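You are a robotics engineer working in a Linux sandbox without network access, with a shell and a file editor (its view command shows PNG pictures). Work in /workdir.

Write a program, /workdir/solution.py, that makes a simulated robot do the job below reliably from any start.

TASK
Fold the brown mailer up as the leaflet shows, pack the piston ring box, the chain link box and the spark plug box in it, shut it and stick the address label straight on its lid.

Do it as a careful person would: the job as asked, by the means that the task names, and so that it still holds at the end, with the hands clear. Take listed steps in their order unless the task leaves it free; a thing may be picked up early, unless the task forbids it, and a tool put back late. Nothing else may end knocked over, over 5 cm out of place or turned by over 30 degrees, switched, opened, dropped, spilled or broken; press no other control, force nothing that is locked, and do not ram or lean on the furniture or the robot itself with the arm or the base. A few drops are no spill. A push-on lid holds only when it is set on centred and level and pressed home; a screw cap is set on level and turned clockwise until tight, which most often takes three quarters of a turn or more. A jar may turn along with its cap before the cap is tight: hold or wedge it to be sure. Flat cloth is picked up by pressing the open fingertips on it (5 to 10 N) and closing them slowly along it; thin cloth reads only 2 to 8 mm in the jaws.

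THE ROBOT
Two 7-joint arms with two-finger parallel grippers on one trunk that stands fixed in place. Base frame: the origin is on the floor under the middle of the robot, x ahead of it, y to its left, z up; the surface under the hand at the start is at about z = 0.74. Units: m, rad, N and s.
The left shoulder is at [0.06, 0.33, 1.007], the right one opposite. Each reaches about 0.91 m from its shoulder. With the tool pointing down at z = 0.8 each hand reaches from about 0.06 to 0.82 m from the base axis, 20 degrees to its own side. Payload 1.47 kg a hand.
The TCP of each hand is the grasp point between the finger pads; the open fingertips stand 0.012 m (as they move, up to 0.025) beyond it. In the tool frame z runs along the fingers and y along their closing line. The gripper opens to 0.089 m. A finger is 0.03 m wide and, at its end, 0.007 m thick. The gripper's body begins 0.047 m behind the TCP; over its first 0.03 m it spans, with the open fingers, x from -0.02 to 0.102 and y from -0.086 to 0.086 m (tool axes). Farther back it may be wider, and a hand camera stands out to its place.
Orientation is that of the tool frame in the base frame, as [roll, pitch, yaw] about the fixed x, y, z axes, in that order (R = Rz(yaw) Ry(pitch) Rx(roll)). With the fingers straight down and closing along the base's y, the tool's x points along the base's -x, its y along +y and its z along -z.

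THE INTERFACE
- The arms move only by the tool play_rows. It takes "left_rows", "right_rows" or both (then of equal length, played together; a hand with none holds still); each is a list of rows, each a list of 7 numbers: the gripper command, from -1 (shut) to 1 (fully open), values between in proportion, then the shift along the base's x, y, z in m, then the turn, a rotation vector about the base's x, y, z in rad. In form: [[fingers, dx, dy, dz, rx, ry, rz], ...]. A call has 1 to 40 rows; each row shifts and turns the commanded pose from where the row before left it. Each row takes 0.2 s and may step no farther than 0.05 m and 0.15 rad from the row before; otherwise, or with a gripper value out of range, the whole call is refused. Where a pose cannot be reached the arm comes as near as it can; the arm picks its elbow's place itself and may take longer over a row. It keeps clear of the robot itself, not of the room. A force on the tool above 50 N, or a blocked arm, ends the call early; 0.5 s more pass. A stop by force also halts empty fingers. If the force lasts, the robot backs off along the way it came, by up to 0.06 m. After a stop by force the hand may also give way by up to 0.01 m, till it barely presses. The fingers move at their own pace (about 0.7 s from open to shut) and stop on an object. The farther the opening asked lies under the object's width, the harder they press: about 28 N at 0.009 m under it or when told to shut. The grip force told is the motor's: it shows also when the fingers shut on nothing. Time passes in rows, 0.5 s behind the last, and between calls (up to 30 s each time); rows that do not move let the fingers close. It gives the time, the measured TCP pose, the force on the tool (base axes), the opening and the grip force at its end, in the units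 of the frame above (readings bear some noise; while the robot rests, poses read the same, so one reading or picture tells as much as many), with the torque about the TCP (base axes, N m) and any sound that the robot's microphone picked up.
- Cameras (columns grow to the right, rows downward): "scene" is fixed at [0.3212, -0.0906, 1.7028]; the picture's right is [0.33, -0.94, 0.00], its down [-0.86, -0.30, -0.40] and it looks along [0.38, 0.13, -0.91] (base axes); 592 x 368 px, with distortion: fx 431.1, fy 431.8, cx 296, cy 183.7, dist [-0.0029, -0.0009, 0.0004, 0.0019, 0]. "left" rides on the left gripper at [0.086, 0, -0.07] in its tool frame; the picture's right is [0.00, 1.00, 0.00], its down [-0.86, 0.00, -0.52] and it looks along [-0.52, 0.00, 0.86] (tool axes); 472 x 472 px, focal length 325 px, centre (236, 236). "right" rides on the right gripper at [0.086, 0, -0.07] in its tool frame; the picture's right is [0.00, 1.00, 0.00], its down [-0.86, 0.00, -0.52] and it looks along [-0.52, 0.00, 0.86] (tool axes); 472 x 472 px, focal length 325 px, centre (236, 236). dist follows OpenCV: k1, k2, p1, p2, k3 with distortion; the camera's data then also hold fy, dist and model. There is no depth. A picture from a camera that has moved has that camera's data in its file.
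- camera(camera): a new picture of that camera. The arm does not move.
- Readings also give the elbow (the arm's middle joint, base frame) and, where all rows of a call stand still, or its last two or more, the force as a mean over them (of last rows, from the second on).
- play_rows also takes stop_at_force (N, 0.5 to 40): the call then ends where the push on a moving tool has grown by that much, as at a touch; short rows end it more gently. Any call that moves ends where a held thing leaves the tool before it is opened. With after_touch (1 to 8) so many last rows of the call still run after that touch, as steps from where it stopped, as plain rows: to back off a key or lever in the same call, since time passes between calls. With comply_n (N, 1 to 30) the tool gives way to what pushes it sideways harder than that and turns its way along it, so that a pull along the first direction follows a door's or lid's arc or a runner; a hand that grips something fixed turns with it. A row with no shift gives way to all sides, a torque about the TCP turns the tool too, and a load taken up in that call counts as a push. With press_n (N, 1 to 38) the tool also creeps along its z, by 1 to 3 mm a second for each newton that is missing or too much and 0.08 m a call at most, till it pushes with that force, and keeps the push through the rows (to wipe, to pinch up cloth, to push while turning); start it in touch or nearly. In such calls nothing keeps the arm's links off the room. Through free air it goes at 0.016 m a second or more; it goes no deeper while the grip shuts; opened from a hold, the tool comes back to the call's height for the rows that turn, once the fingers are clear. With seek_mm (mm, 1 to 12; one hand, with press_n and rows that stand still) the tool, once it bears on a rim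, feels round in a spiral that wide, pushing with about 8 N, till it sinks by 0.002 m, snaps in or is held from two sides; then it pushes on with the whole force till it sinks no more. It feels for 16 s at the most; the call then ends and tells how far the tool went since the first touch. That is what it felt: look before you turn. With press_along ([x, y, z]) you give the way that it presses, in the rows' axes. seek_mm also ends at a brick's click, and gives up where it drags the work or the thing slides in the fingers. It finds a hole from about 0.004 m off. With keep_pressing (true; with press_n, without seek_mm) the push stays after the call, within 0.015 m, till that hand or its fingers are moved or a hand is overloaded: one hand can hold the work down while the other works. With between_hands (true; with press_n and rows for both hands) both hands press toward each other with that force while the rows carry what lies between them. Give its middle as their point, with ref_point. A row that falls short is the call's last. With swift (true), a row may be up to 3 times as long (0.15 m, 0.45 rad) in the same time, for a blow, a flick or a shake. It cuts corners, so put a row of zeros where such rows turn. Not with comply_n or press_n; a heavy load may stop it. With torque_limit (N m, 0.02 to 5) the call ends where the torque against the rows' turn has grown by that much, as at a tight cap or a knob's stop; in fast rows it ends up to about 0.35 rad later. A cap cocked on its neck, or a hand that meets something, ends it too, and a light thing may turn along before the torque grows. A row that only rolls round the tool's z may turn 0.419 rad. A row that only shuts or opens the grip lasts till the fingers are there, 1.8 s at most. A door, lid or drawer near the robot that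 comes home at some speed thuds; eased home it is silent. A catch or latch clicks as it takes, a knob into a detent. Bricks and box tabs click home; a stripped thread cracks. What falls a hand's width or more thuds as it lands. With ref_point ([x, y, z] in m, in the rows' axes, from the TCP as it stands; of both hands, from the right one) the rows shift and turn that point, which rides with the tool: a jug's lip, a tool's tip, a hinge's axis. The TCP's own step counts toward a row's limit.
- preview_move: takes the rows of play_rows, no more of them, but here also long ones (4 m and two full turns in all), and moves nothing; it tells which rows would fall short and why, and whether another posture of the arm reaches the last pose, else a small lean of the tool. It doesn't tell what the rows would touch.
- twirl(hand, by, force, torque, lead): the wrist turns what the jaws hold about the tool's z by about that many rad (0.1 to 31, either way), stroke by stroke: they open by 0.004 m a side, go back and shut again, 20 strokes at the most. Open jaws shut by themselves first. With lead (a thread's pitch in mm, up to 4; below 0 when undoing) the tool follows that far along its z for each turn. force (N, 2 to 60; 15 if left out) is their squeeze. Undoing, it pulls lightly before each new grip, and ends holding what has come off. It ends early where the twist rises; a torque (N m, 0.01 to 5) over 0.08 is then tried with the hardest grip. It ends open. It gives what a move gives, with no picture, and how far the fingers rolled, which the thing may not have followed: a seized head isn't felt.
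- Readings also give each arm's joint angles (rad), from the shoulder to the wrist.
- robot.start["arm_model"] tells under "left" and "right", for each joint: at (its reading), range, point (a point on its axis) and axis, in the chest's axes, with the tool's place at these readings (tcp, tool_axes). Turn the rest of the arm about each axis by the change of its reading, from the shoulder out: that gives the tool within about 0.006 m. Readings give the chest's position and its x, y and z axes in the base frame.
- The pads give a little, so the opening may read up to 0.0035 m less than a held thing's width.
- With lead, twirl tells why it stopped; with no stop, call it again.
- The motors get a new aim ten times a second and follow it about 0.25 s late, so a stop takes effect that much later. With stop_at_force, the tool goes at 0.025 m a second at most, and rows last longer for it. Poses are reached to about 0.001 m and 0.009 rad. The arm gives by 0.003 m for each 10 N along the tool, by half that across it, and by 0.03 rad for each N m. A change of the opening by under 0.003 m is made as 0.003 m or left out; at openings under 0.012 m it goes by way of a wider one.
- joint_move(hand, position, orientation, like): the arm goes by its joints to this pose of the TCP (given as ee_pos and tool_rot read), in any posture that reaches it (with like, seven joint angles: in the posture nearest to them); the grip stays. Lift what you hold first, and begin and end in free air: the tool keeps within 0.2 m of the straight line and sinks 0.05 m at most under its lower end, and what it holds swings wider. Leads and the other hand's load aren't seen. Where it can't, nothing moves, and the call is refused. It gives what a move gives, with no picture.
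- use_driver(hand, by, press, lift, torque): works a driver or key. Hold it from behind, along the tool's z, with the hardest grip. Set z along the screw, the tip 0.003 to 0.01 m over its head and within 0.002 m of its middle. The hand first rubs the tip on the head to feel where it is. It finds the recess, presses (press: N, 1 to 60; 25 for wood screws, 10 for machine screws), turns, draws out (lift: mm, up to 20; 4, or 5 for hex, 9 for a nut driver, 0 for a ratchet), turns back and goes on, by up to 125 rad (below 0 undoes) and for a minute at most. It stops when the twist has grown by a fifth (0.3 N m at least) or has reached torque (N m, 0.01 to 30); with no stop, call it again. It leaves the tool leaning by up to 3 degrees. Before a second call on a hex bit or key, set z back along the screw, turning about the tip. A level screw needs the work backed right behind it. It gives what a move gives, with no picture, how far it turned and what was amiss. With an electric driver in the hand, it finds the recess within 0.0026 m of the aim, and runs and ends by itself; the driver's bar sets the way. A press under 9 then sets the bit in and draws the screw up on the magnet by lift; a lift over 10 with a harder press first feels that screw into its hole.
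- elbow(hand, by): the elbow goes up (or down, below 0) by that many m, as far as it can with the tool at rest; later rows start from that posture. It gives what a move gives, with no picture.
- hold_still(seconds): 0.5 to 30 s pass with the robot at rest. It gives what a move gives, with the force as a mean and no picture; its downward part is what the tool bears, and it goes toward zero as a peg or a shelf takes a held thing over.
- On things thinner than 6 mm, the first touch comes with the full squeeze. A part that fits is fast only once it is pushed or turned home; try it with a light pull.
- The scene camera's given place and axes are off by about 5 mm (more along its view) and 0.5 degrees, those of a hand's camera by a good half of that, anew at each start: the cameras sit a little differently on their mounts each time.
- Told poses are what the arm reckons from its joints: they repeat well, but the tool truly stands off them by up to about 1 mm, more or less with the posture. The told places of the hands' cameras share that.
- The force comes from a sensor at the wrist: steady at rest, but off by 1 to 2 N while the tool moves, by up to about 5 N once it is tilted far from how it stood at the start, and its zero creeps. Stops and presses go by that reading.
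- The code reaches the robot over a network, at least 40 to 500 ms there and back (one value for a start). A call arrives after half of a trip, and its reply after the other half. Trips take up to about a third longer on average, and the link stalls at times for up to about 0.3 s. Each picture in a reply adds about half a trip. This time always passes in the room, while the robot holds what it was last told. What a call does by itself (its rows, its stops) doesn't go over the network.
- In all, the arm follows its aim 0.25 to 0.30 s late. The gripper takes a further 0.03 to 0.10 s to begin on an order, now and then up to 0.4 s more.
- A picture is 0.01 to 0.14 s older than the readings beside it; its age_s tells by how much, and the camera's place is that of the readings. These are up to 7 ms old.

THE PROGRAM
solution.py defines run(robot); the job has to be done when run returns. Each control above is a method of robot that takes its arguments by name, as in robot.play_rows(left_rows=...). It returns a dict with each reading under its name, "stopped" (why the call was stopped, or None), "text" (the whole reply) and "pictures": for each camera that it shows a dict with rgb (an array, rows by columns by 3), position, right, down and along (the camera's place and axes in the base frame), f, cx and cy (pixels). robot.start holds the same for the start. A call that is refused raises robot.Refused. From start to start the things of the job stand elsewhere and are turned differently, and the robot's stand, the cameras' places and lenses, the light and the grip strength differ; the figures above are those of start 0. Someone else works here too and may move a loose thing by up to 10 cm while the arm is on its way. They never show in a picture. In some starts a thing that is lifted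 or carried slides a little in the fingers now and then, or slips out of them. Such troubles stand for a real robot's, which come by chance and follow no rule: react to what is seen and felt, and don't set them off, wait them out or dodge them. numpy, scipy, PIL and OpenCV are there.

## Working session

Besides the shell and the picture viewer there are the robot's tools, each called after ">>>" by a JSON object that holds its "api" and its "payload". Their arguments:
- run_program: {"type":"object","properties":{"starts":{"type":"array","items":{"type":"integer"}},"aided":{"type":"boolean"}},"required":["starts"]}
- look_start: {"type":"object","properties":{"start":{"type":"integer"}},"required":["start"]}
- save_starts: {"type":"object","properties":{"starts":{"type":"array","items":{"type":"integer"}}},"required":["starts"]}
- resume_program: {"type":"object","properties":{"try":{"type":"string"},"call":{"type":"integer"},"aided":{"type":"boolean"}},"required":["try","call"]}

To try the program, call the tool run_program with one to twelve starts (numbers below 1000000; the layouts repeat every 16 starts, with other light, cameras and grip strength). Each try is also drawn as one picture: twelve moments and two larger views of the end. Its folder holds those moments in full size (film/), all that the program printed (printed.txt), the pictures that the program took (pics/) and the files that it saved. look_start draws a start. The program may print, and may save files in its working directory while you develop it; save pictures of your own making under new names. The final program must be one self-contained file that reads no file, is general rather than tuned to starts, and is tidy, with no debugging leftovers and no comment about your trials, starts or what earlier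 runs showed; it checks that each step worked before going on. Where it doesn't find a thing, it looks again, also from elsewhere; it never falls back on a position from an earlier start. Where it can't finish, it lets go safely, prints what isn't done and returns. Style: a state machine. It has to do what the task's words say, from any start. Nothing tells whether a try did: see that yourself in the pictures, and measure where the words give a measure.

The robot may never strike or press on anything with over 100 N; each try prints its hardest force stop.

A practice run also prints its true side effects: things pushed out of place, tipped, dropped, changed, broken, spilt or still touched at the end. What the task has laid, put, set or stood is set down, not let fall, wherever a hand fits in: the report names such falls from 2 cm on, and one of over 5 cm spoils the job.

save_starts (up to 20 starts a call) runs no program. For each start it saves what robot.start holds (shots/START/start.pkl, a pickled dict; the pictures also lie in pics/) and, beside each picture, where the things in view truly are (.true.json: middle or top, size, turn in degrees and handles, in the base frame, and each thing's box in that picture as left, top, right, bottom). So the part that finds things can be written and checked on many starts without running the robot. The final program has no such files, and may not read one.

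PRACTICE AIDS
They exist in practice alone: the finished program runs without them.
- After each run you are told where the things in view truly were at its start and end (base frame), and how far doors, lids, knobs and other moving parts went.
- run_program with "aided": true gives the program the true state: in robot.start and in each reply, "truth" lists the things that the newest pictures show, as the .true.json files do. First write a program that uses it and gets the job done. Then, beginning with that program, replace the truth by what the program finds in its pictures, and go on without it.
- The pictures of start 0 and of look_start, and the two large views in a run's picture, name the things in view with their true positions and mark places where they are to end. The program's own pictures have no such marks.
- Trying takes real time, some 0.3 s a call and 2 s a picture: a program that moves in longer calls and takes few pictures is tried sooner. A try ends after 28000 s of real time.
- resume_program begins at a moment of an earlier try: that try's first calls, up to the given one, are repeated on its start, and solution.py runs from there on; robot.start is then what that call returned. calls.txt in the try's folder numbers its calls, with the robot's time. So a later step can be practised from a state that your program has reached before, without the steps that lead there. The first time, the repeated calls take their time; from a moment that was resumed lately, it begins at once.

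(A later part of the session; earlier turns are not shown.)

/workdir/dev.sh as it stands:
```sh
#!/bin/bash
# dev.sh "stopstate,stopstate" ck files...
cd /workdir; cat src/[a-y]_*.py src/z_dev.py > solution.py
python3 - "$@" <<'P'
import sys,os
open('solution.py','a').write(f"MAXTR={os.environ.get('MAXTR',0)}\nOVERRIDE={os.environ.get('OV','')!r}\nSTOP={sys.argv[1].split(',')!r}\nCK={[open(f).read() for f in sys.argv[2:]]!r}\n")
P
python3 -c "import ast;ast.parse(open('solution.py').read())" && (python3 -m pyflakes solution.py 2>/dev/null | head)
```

>>> {"api": "run_program", "payload": {"starts": [18,34,36,41], "aided": true}}

```text
start 18: the program ran to its end; ended at 1366 s after 652 calls; force stops 1, the hardest at 50 N; side effects: none; picture: runs/103_start18/film.png
truly, at the start (base frame, m): brown mailer middle [0.335, -0.14, 0.741], turned -88.0 degrees; piston ring box middle [0.631, -0.004, 0.748], turned 128.0 degrees; brown mailer inside top [0.339, -0.14, 0.743], turned -88.0 degrees; chain link box middle [0.602, 0.131, 0.748], turned 57.0 degrees; spark plug box middle [0.347, 0.248, 0.75], turned 26.0 degrees; address label middle [0.588, -0.335, 0.815], turned -90.0 degrees; label feeder middle [0.636, -0.335, 0.777], turned -90.0 degrees; brown mailer right lid wing middle [0.507, -0.238, 0.741], turned to 0.0 degrees (shut 90.0, open 0.0); brown mailer tuck flap middle [0.584, -0.133, 0.741], turned to -0.0 degrees (shut 90.0, open 0.0); brown mailer right back ear middle [0.422, -0.249, 0.741], turned to 0.0 degrees (shut 90.0, open 0.0); brown mailer lid middle [0.504, -0.135, 0.741], turned to -0.0 degrees (shut 90.0, open 0.0); brown mailer left inner wall middle [0.329, 0.051, 0.741], turned to 0.0 degrees (shut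 90.0, open 0.0); brown mailer left back ear middle [0.416, -0.026, 0.741], turned to 0.0 degrees (shut 90.0, open 0.0); brown mailer back wall middle [0.42, -0.138, 0.741], turned to -0.0 degrees (shut 90.0, open 0.0); brown mailer left lid wing middle [0.501, -0.032, 0.741], turned to 0.0 degrees (shut 90.0, open 0.0); brown mailer left wall top middle [0.33, 0.017, 0.741], turned to 0.0 degrees (shut 90.0, open 0.0)
truly, at the end (base frame, m): brown mailer middle [0.524, -0.01, 0.741], turned -90.0 degrees; address label middle [0.522, -0.03, 0.804], turned -91.0 degrees; brown mailer left wall top middle [0.524, 0.078, 0.805], turned to 83.3 degrees (shut 90.0, open 0.0); brown mailer right wall top middle [0.524, -0.098, 0.805], turned to 80.1 degrees (shut 90.0, open 0.0); brown mailer left lid wing middle [0.526, 0.068, 0.779], turned to 92.9 degrees (shut 90.0, open 0.0); brown mailer right lid wing middle [0.526, -0.087, 0.779], turned to 96.1 degrees (shut 90.0, open 0.0); brown mailer left outer wall middle [0.524, 0.081, 0.773], turned to 89.6 degrees (shut 90.0, open 0.0); brown mailer right outer wall middle [0.524, -0.101, 0.773], turned to 89.6 degrees (shut 90.0, open 0.0); brown mailer right inner wall middle [0.524, -0.094, 0.775], turned to 99.1 degrees (shut 90.0, open 0.0); brown mailer left inner wall middle [0.524, 0.074, 0.774], turned to 96.0 degrees (shut 90.0, open 0.0); brown mailer lid middle [0.525, -0.01, 0.802], turned to 91.5 degrees (shut 90.0, open 0.0); label feeder middle [0.633, -0.335, 0.777], turned -91.0 degrees; brown mailer back wall middle [0.578, -0.01, 0.773], turned to 91.0 degrees (shut 90.0, open 0.0); brown mailer front wall middle [0.47, -0.01, 0.773], turned to 89.3 degrees (shut 90.0, open 0.0); brown mailer tuck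 flap middle [0.473, -0.01, 0.772], turned to 88.1 degrees (shut 90.0, open 0.0); new cylinder head middle [0.467, 0.378, 0.766], turned -90.0 degrees
truly, parts that move: brown mailer right lid wing turns from 90 (shut) to 0 (open) degrees: 0 at the start, -0.8 to 162 on the way, 96.1 at the end; brown mailer tuck flap turns from 90 (shut) to 0 (open) degrees: -0 at the start, -0 to 106.7 on the way, 88.1 at the end; brown mailer right back ear turns from 90 (shut) to 0 (open) degrees: 0 at the start, -57.4 to 149.8 on the way, 89.5 at the end; brown mailer lid turns from 90 (shut) to 0 (open) degrees: -0 at the start, -66.5 to 91.5 on the way, 91.5 at the end; brown mailer left inner wall turns from 90 (shut) to 0 (open) degrees: 0 at the start, 0 to 154.5 on the way, 96 at the end; brown mailer left back ear turns from 90 (shut) to 0 (open) degrees: 0 at the start, -57.4 to 155 on the way, 89.5 at the end; brown mailer back wall turns from 90 (shut) to 0 (open) degrees: -0 at the start, -0 to 154.8 on the way, 91 at the end; brown mailer left lid wing turns from 90 (shut) to 0 (open) degrees: 0 at the start, -1.3 to 159.8 on the way, 92.9 at the end
END; None; 652

start 34: the program ran to its end; ended at 1587 s after 654 calls; force stops 2, the hardest at 50 N; side effects: none; picture: runs/103_start34/film.png
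truly, at the start (base frame, m): brown mailer middle [0.335, -0.14, 0.741], turned -88.0 degrees; piston ring box middle [0.631, -0.004, 0.748], turned 128.0 degrees; brown mailer inside top [0.339, -0.14, 0.743], turned -88.0 degrees; chain link box middle [0.602, 0.131, 0.748], turned 57.0 degrees; spark plug box middle [0.347, 0.247, 0.75], turned 26.0 degrees; address label middle [0.588, -0.335, 0.815], turned -90.0 degrees; label feeder middle [0.636, -0.335, 0.777], turned -90.0 degrees; brown mailer right lid wing middle [0.507, -0.238, 0.741], turned to 0.0 degrees (shut 90.0, open 0.0); brown mailer right back ear middle [0.422, -0.249, 0.741], turned to 0.0 degrees (shut 90.0, open 0.0); brown mailer right inner wall middle [0.34, -0.332, 0.741], turned to 0.0 degrees (shut 90.0, open 0.0); brown mailer right wall top middle [0.339, -0.298, 0.741], turned to 0.0 degrees (shut 90.0, open 0.0); brown mailer left inner wall middle [0.329, 0.051, 0.741], turned to 0.0 degrees (shut 90.0, open 0.0); brown mailer right outer wall middle [0.338, -0.263, 0.741], turned to -0.0 degrees (shut 90.0, open 0.0); brown mailer left wall top middle [0.33, 0.017, 0.741], turned to 0.0 degrees (shut 90.0, open 0.0); brown mailer left outer wall middle [0.331, -0.018, 0.741], turned to -0.0 degrees (shut 90.0, open 0.0); brown mailer lid middle [0.504, -0.135, 0.741], turned to -0.0 degrees (shut 90.0, open 0.0)
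truly, at the end (base frame, m): brown mailer middle [0.526, -0.001, 0.741], turned -90.0 degrees; address label middle [0.524, -0.02, 0.804], turned -90.0 degrees; brown mailer left wall top middle [0.525, 0.087, 0.805], turned to 82.2 degrees (shut 90.0, open 0.0); brown mailer right wall top middle [0.526, -0.089, 0.805], turned to 83.0 degrees (shut 90.0, open 0.0); brown mailer left lid wing middle [0.527, 0.077, 0.779], turned to 94.1 degrees (shut 90.0, open 0.0); brown mailer right lid wing middle [0.528, -0.079, 0.779], turned to 95.0 degrees (shut 90.0, open 0.0); brown mailer left outer wall middle [0.525, 0.09, 0.773], turned to 89.6 degrees (shut 90.0, open 0.0); brown mailer right outer wall middle [0.526, -0.092, 0.773], turned to 89.6 degrees (shut 90.0, open 0.0); brown mailer left inner wall middle [0.525, 0.083, 0.774], turned to 97.1 degrees (shut 90.0, open 0.0); brown mailer right inner wall middle [0.526, -0.085, 0.774], turned to 96.3 degrees (shut 90.0, open 0.0); brown mailer lid middle [0.526, -0.001, 0.802], turned to 91.5 degrees (shut 90.0, open 0.0); brown mailer back wall middle [0.579, -0.001, 0.773], turned to 91.0 degrees (shut 90.0, open 0.0); label feeder middle [0.636, -0.335, 0.777], turned -90.0 degrees; brown mailer front wall middle [0.472, -0.001, 0.773], turned to 89.4 degrees (shut 90.0, open 0.0); brown mailer tuck flap middle [0.475, -0.001, 0.772], turned to 88.1 degrees (shut 90.0, open 0.0); new cylinder head middle [0.467, 0.378, 0.766], turned -90.0 degrees
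truly, parts that move: brown mailer right lid wing turns from 90 (shut) to 0 (open) degrees: 0 at the start, -0.4 to 160 on the way, 95 at the end; brown mailer right back ear turns from 90 (shut) to 0 (open) degrees: 0 at the start, -59.3 to 149.6 on the way, 89.5 at the end; brown mailer right inner wall turns from 90 (shut) to 0 (open) degrees: 0 at the start, 0 to 154.5 on the way, 96.3 at the end; brown mailer right wall top turns from 90 (shut) to 0 (open) degrees: 0 at the start, 0 to 86.8 on the way, 83 at the end; brown mailer left inner wall turns from 90 (shut) to 0 (open) degrees: 0 at the start, 0 to 154.5 on the way, 97.1 at the end; brown mailer right outer wall turns from 90 (shut) to 0 (open) degrees: -0 at the start, -0 to 90.5 on the way, 89.6 at the end; brown mailer left wall top turns from 90 (shut) to 0 (open) degrees: 0 at the start, -0.1 to 85.4 on the way, 82.2 at the end; brown mailer left outer wall turns from 90 (shut) to 0 (open) degrees: -0 at the start, -0 to 90.5 on the way, 89.6 at the end
END; None; 654

start 36: the program ran to its end; ended at 1640 s after 659 calls; force stops 0; side effects: none; picture: runs/103_start36/film.png
truly, at the start (base frame, m): brown mailer middle [0.493, 0.032, 0.741], turned -105.0 degrees; piston ring box middle [0.447, 0.277, 0.748], turned 59.0 degrees; brown mailer inside top [0.496, 0.031, 0.743], turned -105.0 degrees; chain link box middle [0.565, 0.304, 0.748], turned -15.0 degrees; spark plug box middle [0.659, 0.267, 0.75], turned -49.0 degrees; address label middle [0.555, -0.32, 0.815], turned -98.0 degrees; brown mailer right inner wall middle [0.444, -0.153, 0.741], turned to 0.0 degrees (shut 90.0, open 0.0); brown mailer right wall top middle [0.453, -0.12, 0.741], turned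 to 0.0 degrees (shut 90.0, open 0.0); brown mailer right outer wall middle [0.462, -0.086, 0.741], turned to -0.0 degrees (shut 90.0, open 0.0); new cylinder barrel middle [0.44, 0.478, 0.778], turned -90.0 degrees; brown mailer left inner wall middle [0.541, 0.218, 0.741], turned to 0.0 degrees (shut 90.0, open 0.0); brown mailer left front ear middle [0.439, 0.161, 0.741], turned to -0.0 degrees (shut 90.0, open 0.0); brown mailer right front ear middle [0.383, -0.054, 0.741], turned to -0.0 degrees (shut 90.0, open 0.0); brown mailer left wall top middle [0.532, 0.185, 0.741], turned to 0.0 degrees (shut 90.0, open 0.0); brown mailer right back ear middle [0.546, -0.096, 0.741], turned to 0.0 degrees (shut 90.0, open 0.0); brown mailer left outer wall middle [0.523, 0.151, 0.741], turned to -0.0 degrees (shut 90.0, open 0.0)
truly, at the end (base frame, m): brown mailer middle [0.526, 0.041, 0.741], turned -90.0 degrees; address label middle [0.524, 0.022, 0.804], turned -92.0 degrees; brown mailer right wall top middle [0.526, -0.047, 0.805], turned to 80.4 degrees (shut 90.0, open 0.0); brown mailer left wall top middle [0.526, 0.128, 0.805], turned to 82.1 degrees (shut 90.0, open 0.0); brown mailer right lid wing middle [0.528, -0.037, 0.779], turned to 95.2 degrees (shut 90.0, open 0.0); brown mailer right outer wall middle [0.526, -0.05, 0.773], turned to 89.6 degrees (shut 90.0, open 0.0); brown mailer right inner wall middle [0.526, -0.043, 0.775], turned to 98.8 degrees (shut 90.0, open 0.0); brown mailer left lid wing middle [0.527, 0.118, 0.779], turned to 94.8 degrees (shut 90.0, open 0.0); brown mailer left outer wall middle [0.526, 0.132, 0.773], turned to 89.6 degrees (shut 90.0, open 0.0); brown mailer left inner wall middle [0.526, 0.125, 0.774], turned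 to 97.1 degrees (shut 90.0, open 0.0); brown mailer lid middle [0.526, 0.041, 0.802], turned to 91.5 degrees (shut 90.0, open 0.0); brown mailer back wall middle [0.579, 0.041, 0.773], turned to 91.0 degrees (shut 90.0, open 0.0); brown mailer front wall middle [0.472, 0.041, 0.773], turned to 89.4 degrees (shut 90.0, open 0.0); brown mailer tuck flap middle [0.475, 0.041, 0.772], turned to 88.1 degrees (shut 90.0, open 0.0); label feeder middle [0.6, -0.327, 0.777], turned -98.0 degrees; new cylinder barrel middle [0.44, 0.478, 0.778], turned -90.0 degrees
truly, parts that move: brown mailer right inner wall turns from 90 (shut) to 0 (open) degrees: 0 at the start, 0 to 154.5 on the way, 98.8 at the end; brown mailer right wall top turns from 90 (shut) to 0 (open) degrees: 0 at the start, 0 to 84.9 on the way, 80.4 at the end; brown mailer right outer wall turns from 90 (shut) to 0 (open) degrees: -0 at the start, -0.1 to 90.5 on the way, 89.6 at the end; brown mailer left inner wall turns from 90 (shut) to 0 (open) degrees: 0 at the start, 0 to 154.6 on the way, 97.1 at the end; brown mailer left front ear turns from 90 (shut) to 0 (open) degrees: -0 at the start, -27.9 to 154.2 on the way, 89.5 at the end; brown mailer right front ear turns from 90 (shut) to 0 (open) degrees: -0 at the start, -27.9 to 154.3 on the way, 89.5 at the end; brown mailer left wall top turns from 90 (shut) to 0 (open) degrees: 0 at the start, -0.2 to 84.5 on the way, 82.1 at the end; brown mailer right back ear turns from 90 (shut) to 0 (open) degrees: 0 at the start, -62.6 to 150.3 on the way, 89.5 at the end
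back_wall@147:dev; END; None; 659

start 41: the program ran to its end; ended at 1352 s after 644 calls; force stops 0; side effects: none; picture: runs/103_start41/film.png
truly, at the start (base frame, m): brown mailer middle [0.48, 0.109, 0.741], turned -78.0 degrees; piston ring box middle [0.492, 0.396, 0.748], turned 124.0 degrees; brown mailer inside top [0.484, 0.11, 0.743], turned -78.0 degrees; chain link box middle [0.598, 0.329, 0.748], turned -26.0 degrees; spark plug box middle [0.368, 0.269, 0.75], turned 104.0 degrees; address label middle [0.66, -0.214, 0.815], turned -121.0 degrees; brown mailer left inner wall middle [0.44, 0.297, 0.741], turned to 0.0 degrees (shut 90.0, open 0.0); new cylinder barrel middle [0.44, 0.528, 0.778], turned -90.0 degrees; brown mailer left wall top middle [0.447, 0.263, 0.741], turned to 0.0 degrees (shut 90.0, open 0.0); brown mailer right front ear middle [0.42, -0.017, 0.741], turned to -0.0 degrees (shut 90.0, open 0.0); brown mailer left outer wall middle [0.455, 0.229, 0.741], turned to -0.0 degrees (shut 90.0, open 0.0); brown mailer right outer wall middle [0.505, -0.011, 0.741], turned to -0.0 degrees (shut 90.0, open 0.0); brown mailer left back ear middle [0.539, 0.235, 0.741], turned to 0.0 degrees (shut 90.0, open 0.0); brown mailer right wall top middle [0.512, -0.045, 0.741], turned to 0.0 degrees (shut 90.0, open 0.0); brown mailer front wall middle [0.396, 0.092, 0.741], turned to 0.0 degrees (shut 90.0, open 0.0); brown mailer left front ear middle [0.375, 0.201, 0.741], turned to -0.0 degrees (shut 90.0, open 0.0)
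truly, at the end (base frame, m): brown mailer middle [0.526, 0.01, 0.741], turned -89.0 degrees; address label middle [0.524, -0.011, 0.804], turned -90.0 degrees; brown mailer left wall top middle [0.525, 0.098, 0.805], turned to 82.1 degrees (shut 90.0, open 0.0); brown mailer right wall top middle [0.527, -0.078, 0.805], turned to 79.6 degrees (shut 90.0, open 0.0); brown mailer left lid wing middle [0.527, 0.088, 0.779], turned to 92.3 degrees (shut 90.0, open 0.0); brown mailer left outer wall middle [0.525, 0.101, 0.773], turned to 89.6 degrees (shut 90.0, open 0.0); brown mailer right lid wing middle [0.528, -0.067, 0.779], turned to 96.0 degrees (shut 90.0, open 0.0); brown mailer right outer wall middle [0.527, -0.081, 0.773], turned to 89.6 degrees (shut 90.0, open 0.0); brown mailer left inner wall middle [0.525, 0.094, 0.774], turned to 97.2 degrees (shut 90.0, open 0.0); brown mailer right inner wall middle [0.527, -0.074, 0.775], turned to 99.7 degrees (shut 90.0, open 0.0); brown mailer lid middle [0.527, 0.01, 0.802], turned to 91.5 degrees (shut 90.0, open 0.0); label feeder middle [0.701, -0.238, 0.777], turned -121.0 degrees; brown mailer back wall middle [0.58, 0.01, 0.773], turned to 91.0 degrees (shut 90.0, open 0.0); brown mailer front wall middle [0.472, 0.009, 0.773], turned to 89.3 degrees (shut 90.0, open 0.0); brown mailer tuck flap middle [0.475, 0.009, 0.772], turned to 88.1 degrees (shut 90.0, open 0.0); new cylinder barrel middle [0.44, 0.528, 0.778], turned -90.0 degrees
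truly, parts that move: brown mailer left inner wall turns from 90 (shut) to 0 (open) degrees: 0 at the start, 0 to 154.6 on the way, 97.2 at the end; brown mailer left wall top turns from 90 (shut) to 0 (open) degrees: 0 at the start, -0.3 to 85.2 on the way, 82.1 at the end; brown mailer right front ear turns from 90 (shut) to 0 (open) degrees: -0 at the start, -27.9 to 151.7 on the way, 89.5 at the end; brown mailer left outer wall turns from 90 (shut) to 0 (open) degrees: -0 at the start, -0.1 to 90.5 on the way, 89.6 at the end; brown mailer right outer wall turns from 90 (shut) to 0 (open) degrees: -0 at the start, -0.1 to 90.5 on the way, 89.6 at the end; brown mailer left back ear turns from 90 (shut) to 0 (open) degrees: 0 at the start, -60 to 153.6 on the way, 89.5 at the end; brown mailer right wall top turns from 90 (shut) to 0 (open) degrees: 0 at the start, -0.8 to 83 on the way, 79.6 at the end; brown mailer front wall turns from 90 (shut) to 0 (open) degrees: 0 at the start, -0.1 to 147 on the way, 89.3 at the end
END; None; 644
```

```bash
cd /workdir; for s in 18 34; do echo == $s; grep -m1 '^goal' runs/103_start$s/trace.txt; grep -B3 -A2 "passed its limit" runs/103_start$s/trace.txt | cut -c1-190;  grep -E "pry:[0-9]+ L\[-3[3-7] (29|30|31)" runs/103_start$s/trace.txt | head -3 | cut -c1-120; done; grep -A14 "TROUBLE dev" runs/103_start36/trace.txt | cut -c1-150 | grep "LOOK\|back_off"; grep "LOOK" runs/103_start36/trace.txt | sed -n 8,16p | cut -c1-150
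```

```text
== 18
goal [  0. 385.   0.] edge 245.0 -0.3 0.0 6 632 -50 -129 605 -30 -246 347 -60
171 t342 pry:5/pry:744 L[-35 297 59|0 -1 -1|g0.0] R[1 -21 7|-0 -1 24|g0.0] M -0 0 0 0 LI=-2   
172 t345 pry:5/pry:745 L[-34 298 17|0 -1 1|g0.0] R[1 -21 7|1 -1 24|g0.0] M -0 0 0 0   
== 34
goal [  0. 380.   0.] edge 245.0 0.2 -0.3 3 629 -50 -132 599 -30 -246 344 -60
166 t390 pry:5/pry:744 L[-34 297 60|0 -0 0|g0.0] R[0 -21 7|2 -0 24|g0.0] M -1 -1 -1 0 LI=-2   
167 t392 pry:5/pry:745 L[-34 297 20|0 0 1|g0.0] R[0 -21 7|1 -1 25|g0.0] M -1 -1 -1 0   
148 t358 recover:1840/back_off:1823 L[-45 234 158|-0 -1 0|g0.0] R[1 -22 7|1 -2 23|g0.0] M 0 1 1 0 BA=13   
149 t360 recover:1840/back_off:1823 L[-44 234 230|0 -0 0|g0.0] R[1 -22 7|0 -2 22|g0.0] M 0 1 1 0   
150 t362 back_off:1818/ease_off:711 L[-44 234 230|0 -0 0|g0.0] R[1 -23 9|-0 -0 -0|g0.0] M 0 1 1 0   
151 t363 back_off:1818/ease_off:712 L[-44 234 230|0 -0 0|g0.0] R[2 -23 19|-0 -0 -0|g0.0] M 0 1 1 3   
152 t365 recover:1840/back_off:1823 L[-44 234 230|0 -0 0|g0.0] R[2 -36 58|-0 -1 -0|g0.0] M 0 0 1 5 FR=82   
153 t369 recover:1840/back_off:1823 L[-44 234 230|0 -0 -0|g0.0] R[2 -36 231|-1 -1 -0|g0.0] M 0 1 1 13 LI=-1   
  LOOK (-1,) err -0.0 -1.7 -0.0 FR=87/86 Lfr=-13/-13 Rfr=-13/-13 cpu0.4
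  LOOK (-1,) err -0.2 -1.4 0.2 FR=86/86 Lfr=-13/-13 Rfr=-13/-13 BA=13/13 LI=-2/14 cpu0.7
  LOOK () err -0.0 -1.3 -0.2 FR=86/82 Lfr=-5/-13 Rfr=-4/-13 BA=1/13 LI=-2/-1 TU=2/1 Lba=1/0 Rba=-1/0 cpu3.1
  LOOK (-1,) err 0.8 -1.6 -0.3 FR=93/82 Lfr=-17/-13 Rfr=-4/-13 BA=0/13 LI=-1/-1 TU=2/1 Lba=-3/0 Rba=-2/0 cpu0.7
  LOOK (-1,) err -0.3 -1.0 -0.2 FR=83/82 Lfr=-13/-13 Rfr=-4/-13 BA=13/13 LI=-1/-1 TU=2/1 Lba=-1/0 Rba=-1/0 cpu1.0
  LOOK () err 0.2 -0.8 0.3 FR=83/82 Lfr=-13/-13 Rfr=-13/-13 BA=88/88 LI=-31/-31 TU=2/1 Lba=-31/-32 Rba=-32/-32 cpu2.1
  LOOK (1,) err 0.2 -0.3 0.1 FR=82/82 Lfr=-14/-13 Rfr=-12/-13 BA=88/88 LI=-30/-31 TU=-0/1 Lba=-31/-32 Rba=-31/-32 cpu0.7
  LOOK (1,) err 0.2 0.1 -0.0 FR=82/82 Lfr=-14/-13 Rfr=-12/-13 BA=88/88 LI=-29/-31 TU=-0/1 Lba=-31/-32 Rba=-31/-32 cpu0.6
  LOOK (1,) err -0.0 0.3 -0.0 FR=87/86 Lfr=-14/-13 Rfr=90/91 BA=88/88 LI=-34/-35 TU=1/1 Lba=-31/-32 Rba=90/88 cpu1.5
```

```bash
cd /workdir; for s in 18 34; do echo == $s; grep -B2 -A2 -E "force on the tool (pa|of)|force .* pass|limit" runs/103_start$s/trace.txt | cut -c1-200; grep -i -n "limit\|force" runs/103_start$s/calls.txt | grep -v "stop_at_force" | cut -c1-200 | head -5; done
```

```text
== 18
98 t203 square_up:1119/press:703 L[-166 383 3|-1 1 13|g0.0] R[78 292 3|5 -4 22|g0.0] M 25 381 -1 0   
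  UNDIST True
101 t205 square_up:1122 L[-174 383 3|0 0 0|g0.0] R[70 295 3|-0 0 1|g0.0] M 17 383 0 0 stopped in row 4 (right hand): the force on the tool passed   
102 t206 square_up:1122 L[-188 382 3|4 -1 14|g0.0] R[56 297 3|9 -0 20|g0.0] M 5 384 0 0   
103 t207 square_up:1125/ease_off:711 L[-188 382 3|0 -0 -0|g0.0] R[56 295 3|-0 -0 1|g0.0] M 5 384 0 0   
== 34
81 t202 square_up:1119/press:703 L[-51 328 3|1 2 13|g0.0] R[188 419 3|-1 -1 15|g0.0] M 140 335 2 0   
  UNDIST True
84 t205 square_up:1122 L[-61 329 3|-0 0 0|g0.0] R[180 421 3|-0 -1 2|g0.0] M 133 338 2 0 stopped in row 4 (right hand): the force on the tool passed   
85 t211 square_up:1122 L[-168 369 3|-1 0 2|g0.0] R[77 456 3|-0 -0 1|g0.0] M 43 373 0 0 stopped in row 24 (left hand): the force on the tool passed   
86 t213 square_up:1122 L[-191 378 3|4 -2 12|g0.0] R[54 463 3|6 -1 15|g0.0] M 24 380 0 0   
87 t215 square_up:1125/ease_off:711 L[-191 378 3|-0 0 1|g0.0] R[55 463 3|0 -0 1|g0.0] M 24 380 0 0   
```

```bash
cd /workdir; ls runs/103_start41/ck_* | sed 's/.*ck_//' | tr '\n' ' '; OV='if j.label_in_hand(): j.give_up()
else: j.pick("piston ring box",30); j.give_up()
j.forced=None' MAXTR=6 ./dev.sh none $(ls runs/103_start41/ck_*_pack.b64 | head -1) runs/103_start41/ck_*_lay_label.b64
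```

```text
0031_clear_table.b64 0043_clear_table.b64 0043_square_up.b64 0079_front_wall.b64 wall.b64 wall.b64 wall.b64 0194_ears.b64 0228_side_wall.b64 side.b64 0293_ears.b64 0325_side_wall.b64 side.b64 0394_pack.b64 0419_pack.b64 0444_pack.b64 0469_fold_wing.b64 0494_fold_wing.b64 0519_crease_flap.b64 0532_draw_lid.b64 0549_press_lid.b64 0565_push_parcel.b64 0574_take_label.b64 0582_lay_label.b64 0603_smooth_label.b64 0644_None.b64 
```

>>> {"api": "resume_program", "payload": {"try": "103_start41", "call": 582, "aided": true}}

```text
start 41: the program ran to its end; ended at 1276 s after 7 calls; force stops 0; side effects: none; picture: runs/104_start41/film.png
truly, at the start (base frame, m): brown mailer middle [0.48, 0.109, 0.741], turned -78.0 degrees; piston ring box middle [0.492, 0.396, 0.748], turned 124.0 degrees; brown mailer inside top [0.484, 0.11, 0.743], turned -78.0 degrees; chain link box middle [0.598, 0.329, 0.748], turned -26.0 degrees; spark plug box middle [0.368, 0.269, 0.75], turned 104.0 degrees; address label middle [0.66, -0.214, 0.815], turned -121.0 degrees; brown mailer left inner wall middle [0.44, 0.297, 0.741], turned to 0.0 degrees (shut 90.0, open 0.0); new cylinder barrel middle [0.44, 0.528, 0.778], turned -90.0 degrees; brown mailer left wall top middle [0.447, 0.263, 0.741], turned to 0.0 degrees (shut 90.0, open 0.0); brown mailer right front ear middle [0.42, -0.017, 0.741], turned to -0.0 degrees (shut 90.0, open 0.0); brown mailer left outer wall middle [0.455, 0.229, 0.741], turned to -0.0 degrees (shut 90.0, open 0.0); brown mailer right outer wall middle [0.505, -0.011, 0.741], turned to -0.0 degrees (shut 90.0, open 0.0); brown mailer left back ear middle [0.539, 0.235, 0.741], turned to 0.0 degrees (shut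 90.0, open 0.0); brown mailer right wall top middle [0.512, -0.045, 0.741], turned to 0.0 degrees (shut 90.0, open 0.0); brown mailer front wall middle [0.396, 0.092, 0.741], turned to 0.0 degrees (shut 90.0, open 0.0); brown mailer left front ear middle [0.375, 0.201, 0.741], turned to -0.0 degrees (shut 90.0, open 0.0)
truly, at the end (base frame, m): brown mailer middle [0.522, 0.013, 0.741], turned -90.0 degrees; piston ring box middle [0.541, -0.009, 0.751], turned 90.0 degrees; chain link box middle [0.544, 0.05, 0.751], turned -180.0 degrees; spark plug box middle [0.492, 0.014, 0.753], turned -90.0 degrees; address label middle [0.659, -0.212, 0.815], turned -121.0 degrees; new cylinder barrel middle [0.44, 0.528, 0.778], turned -90.0 degrees; new camshaft middle [0.43, 0.676, 0.768], turned -90.0 degrees; dowel block middle [0.43, 0.757, 0.749], turned -90.0 degrees; friction plate middle [0.557, -0.602, 0.753], turned -68.0 degrees; new cylinder head middle [0.567, 0.528, 0.766], turned -90.0 degrees
truly, parts that move: brown mailer left inner wall turns from 90 (shut) to 0 (open) degrees: 0 at the start, 0 to 154.6 on the way, 97.1 at the end; brown mailer left wall top turns from 90 (shut) to 0 (open) degrees: 0 at the start, -0.3 to 85.2 on the way, 82.2 at the end; brown mailer right front ear turns from 90 (shut) to 0 (open) degrees: -0 at the start, -27.9 to 151.7 on the way, 89.5 at the end; brown mailer left outer wall turns from 90 (shut) to 0 (open) degrees: -0 at the start, -0.1 to 90.5 on the way, 89.6 at the end; brown mailer right outer wall turns from 90 (shut) to 0 (open) degrees: -0 at the start, -0.1 to 90.5 on the way, 89.6 at the end; brown mailer left back ear turns from 90 (shut) to 0 (open) degrees: 0 at the start, -60 to 153.6 on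 the way, 89.5 at the end; brown mailer right wall top turns from 90 (shut) to 0 (open) degrees: 0 at the start, -0.8 to 83 on the way, 79.7 at the end; brown mailer front wall turns from 90 (shut) to 0 (open) degrees: 0 at the start, -0.1 to 147 on the way, 89.4 at the end
Not done: sticking the label on
END; None; 589
```

```bash
cd /workdir; cat src/[a-y]_*.py > solution.py; python3 -m pyflakes solution.py; awk 'length>120' solution.py; grep -n "truth\|open(\|pickle" solution.py; wc solution.py; cp solution.py final_v1.py
```

```text
 1883 11249 93408 solution.py
python3.13: No module named pyflakes
```

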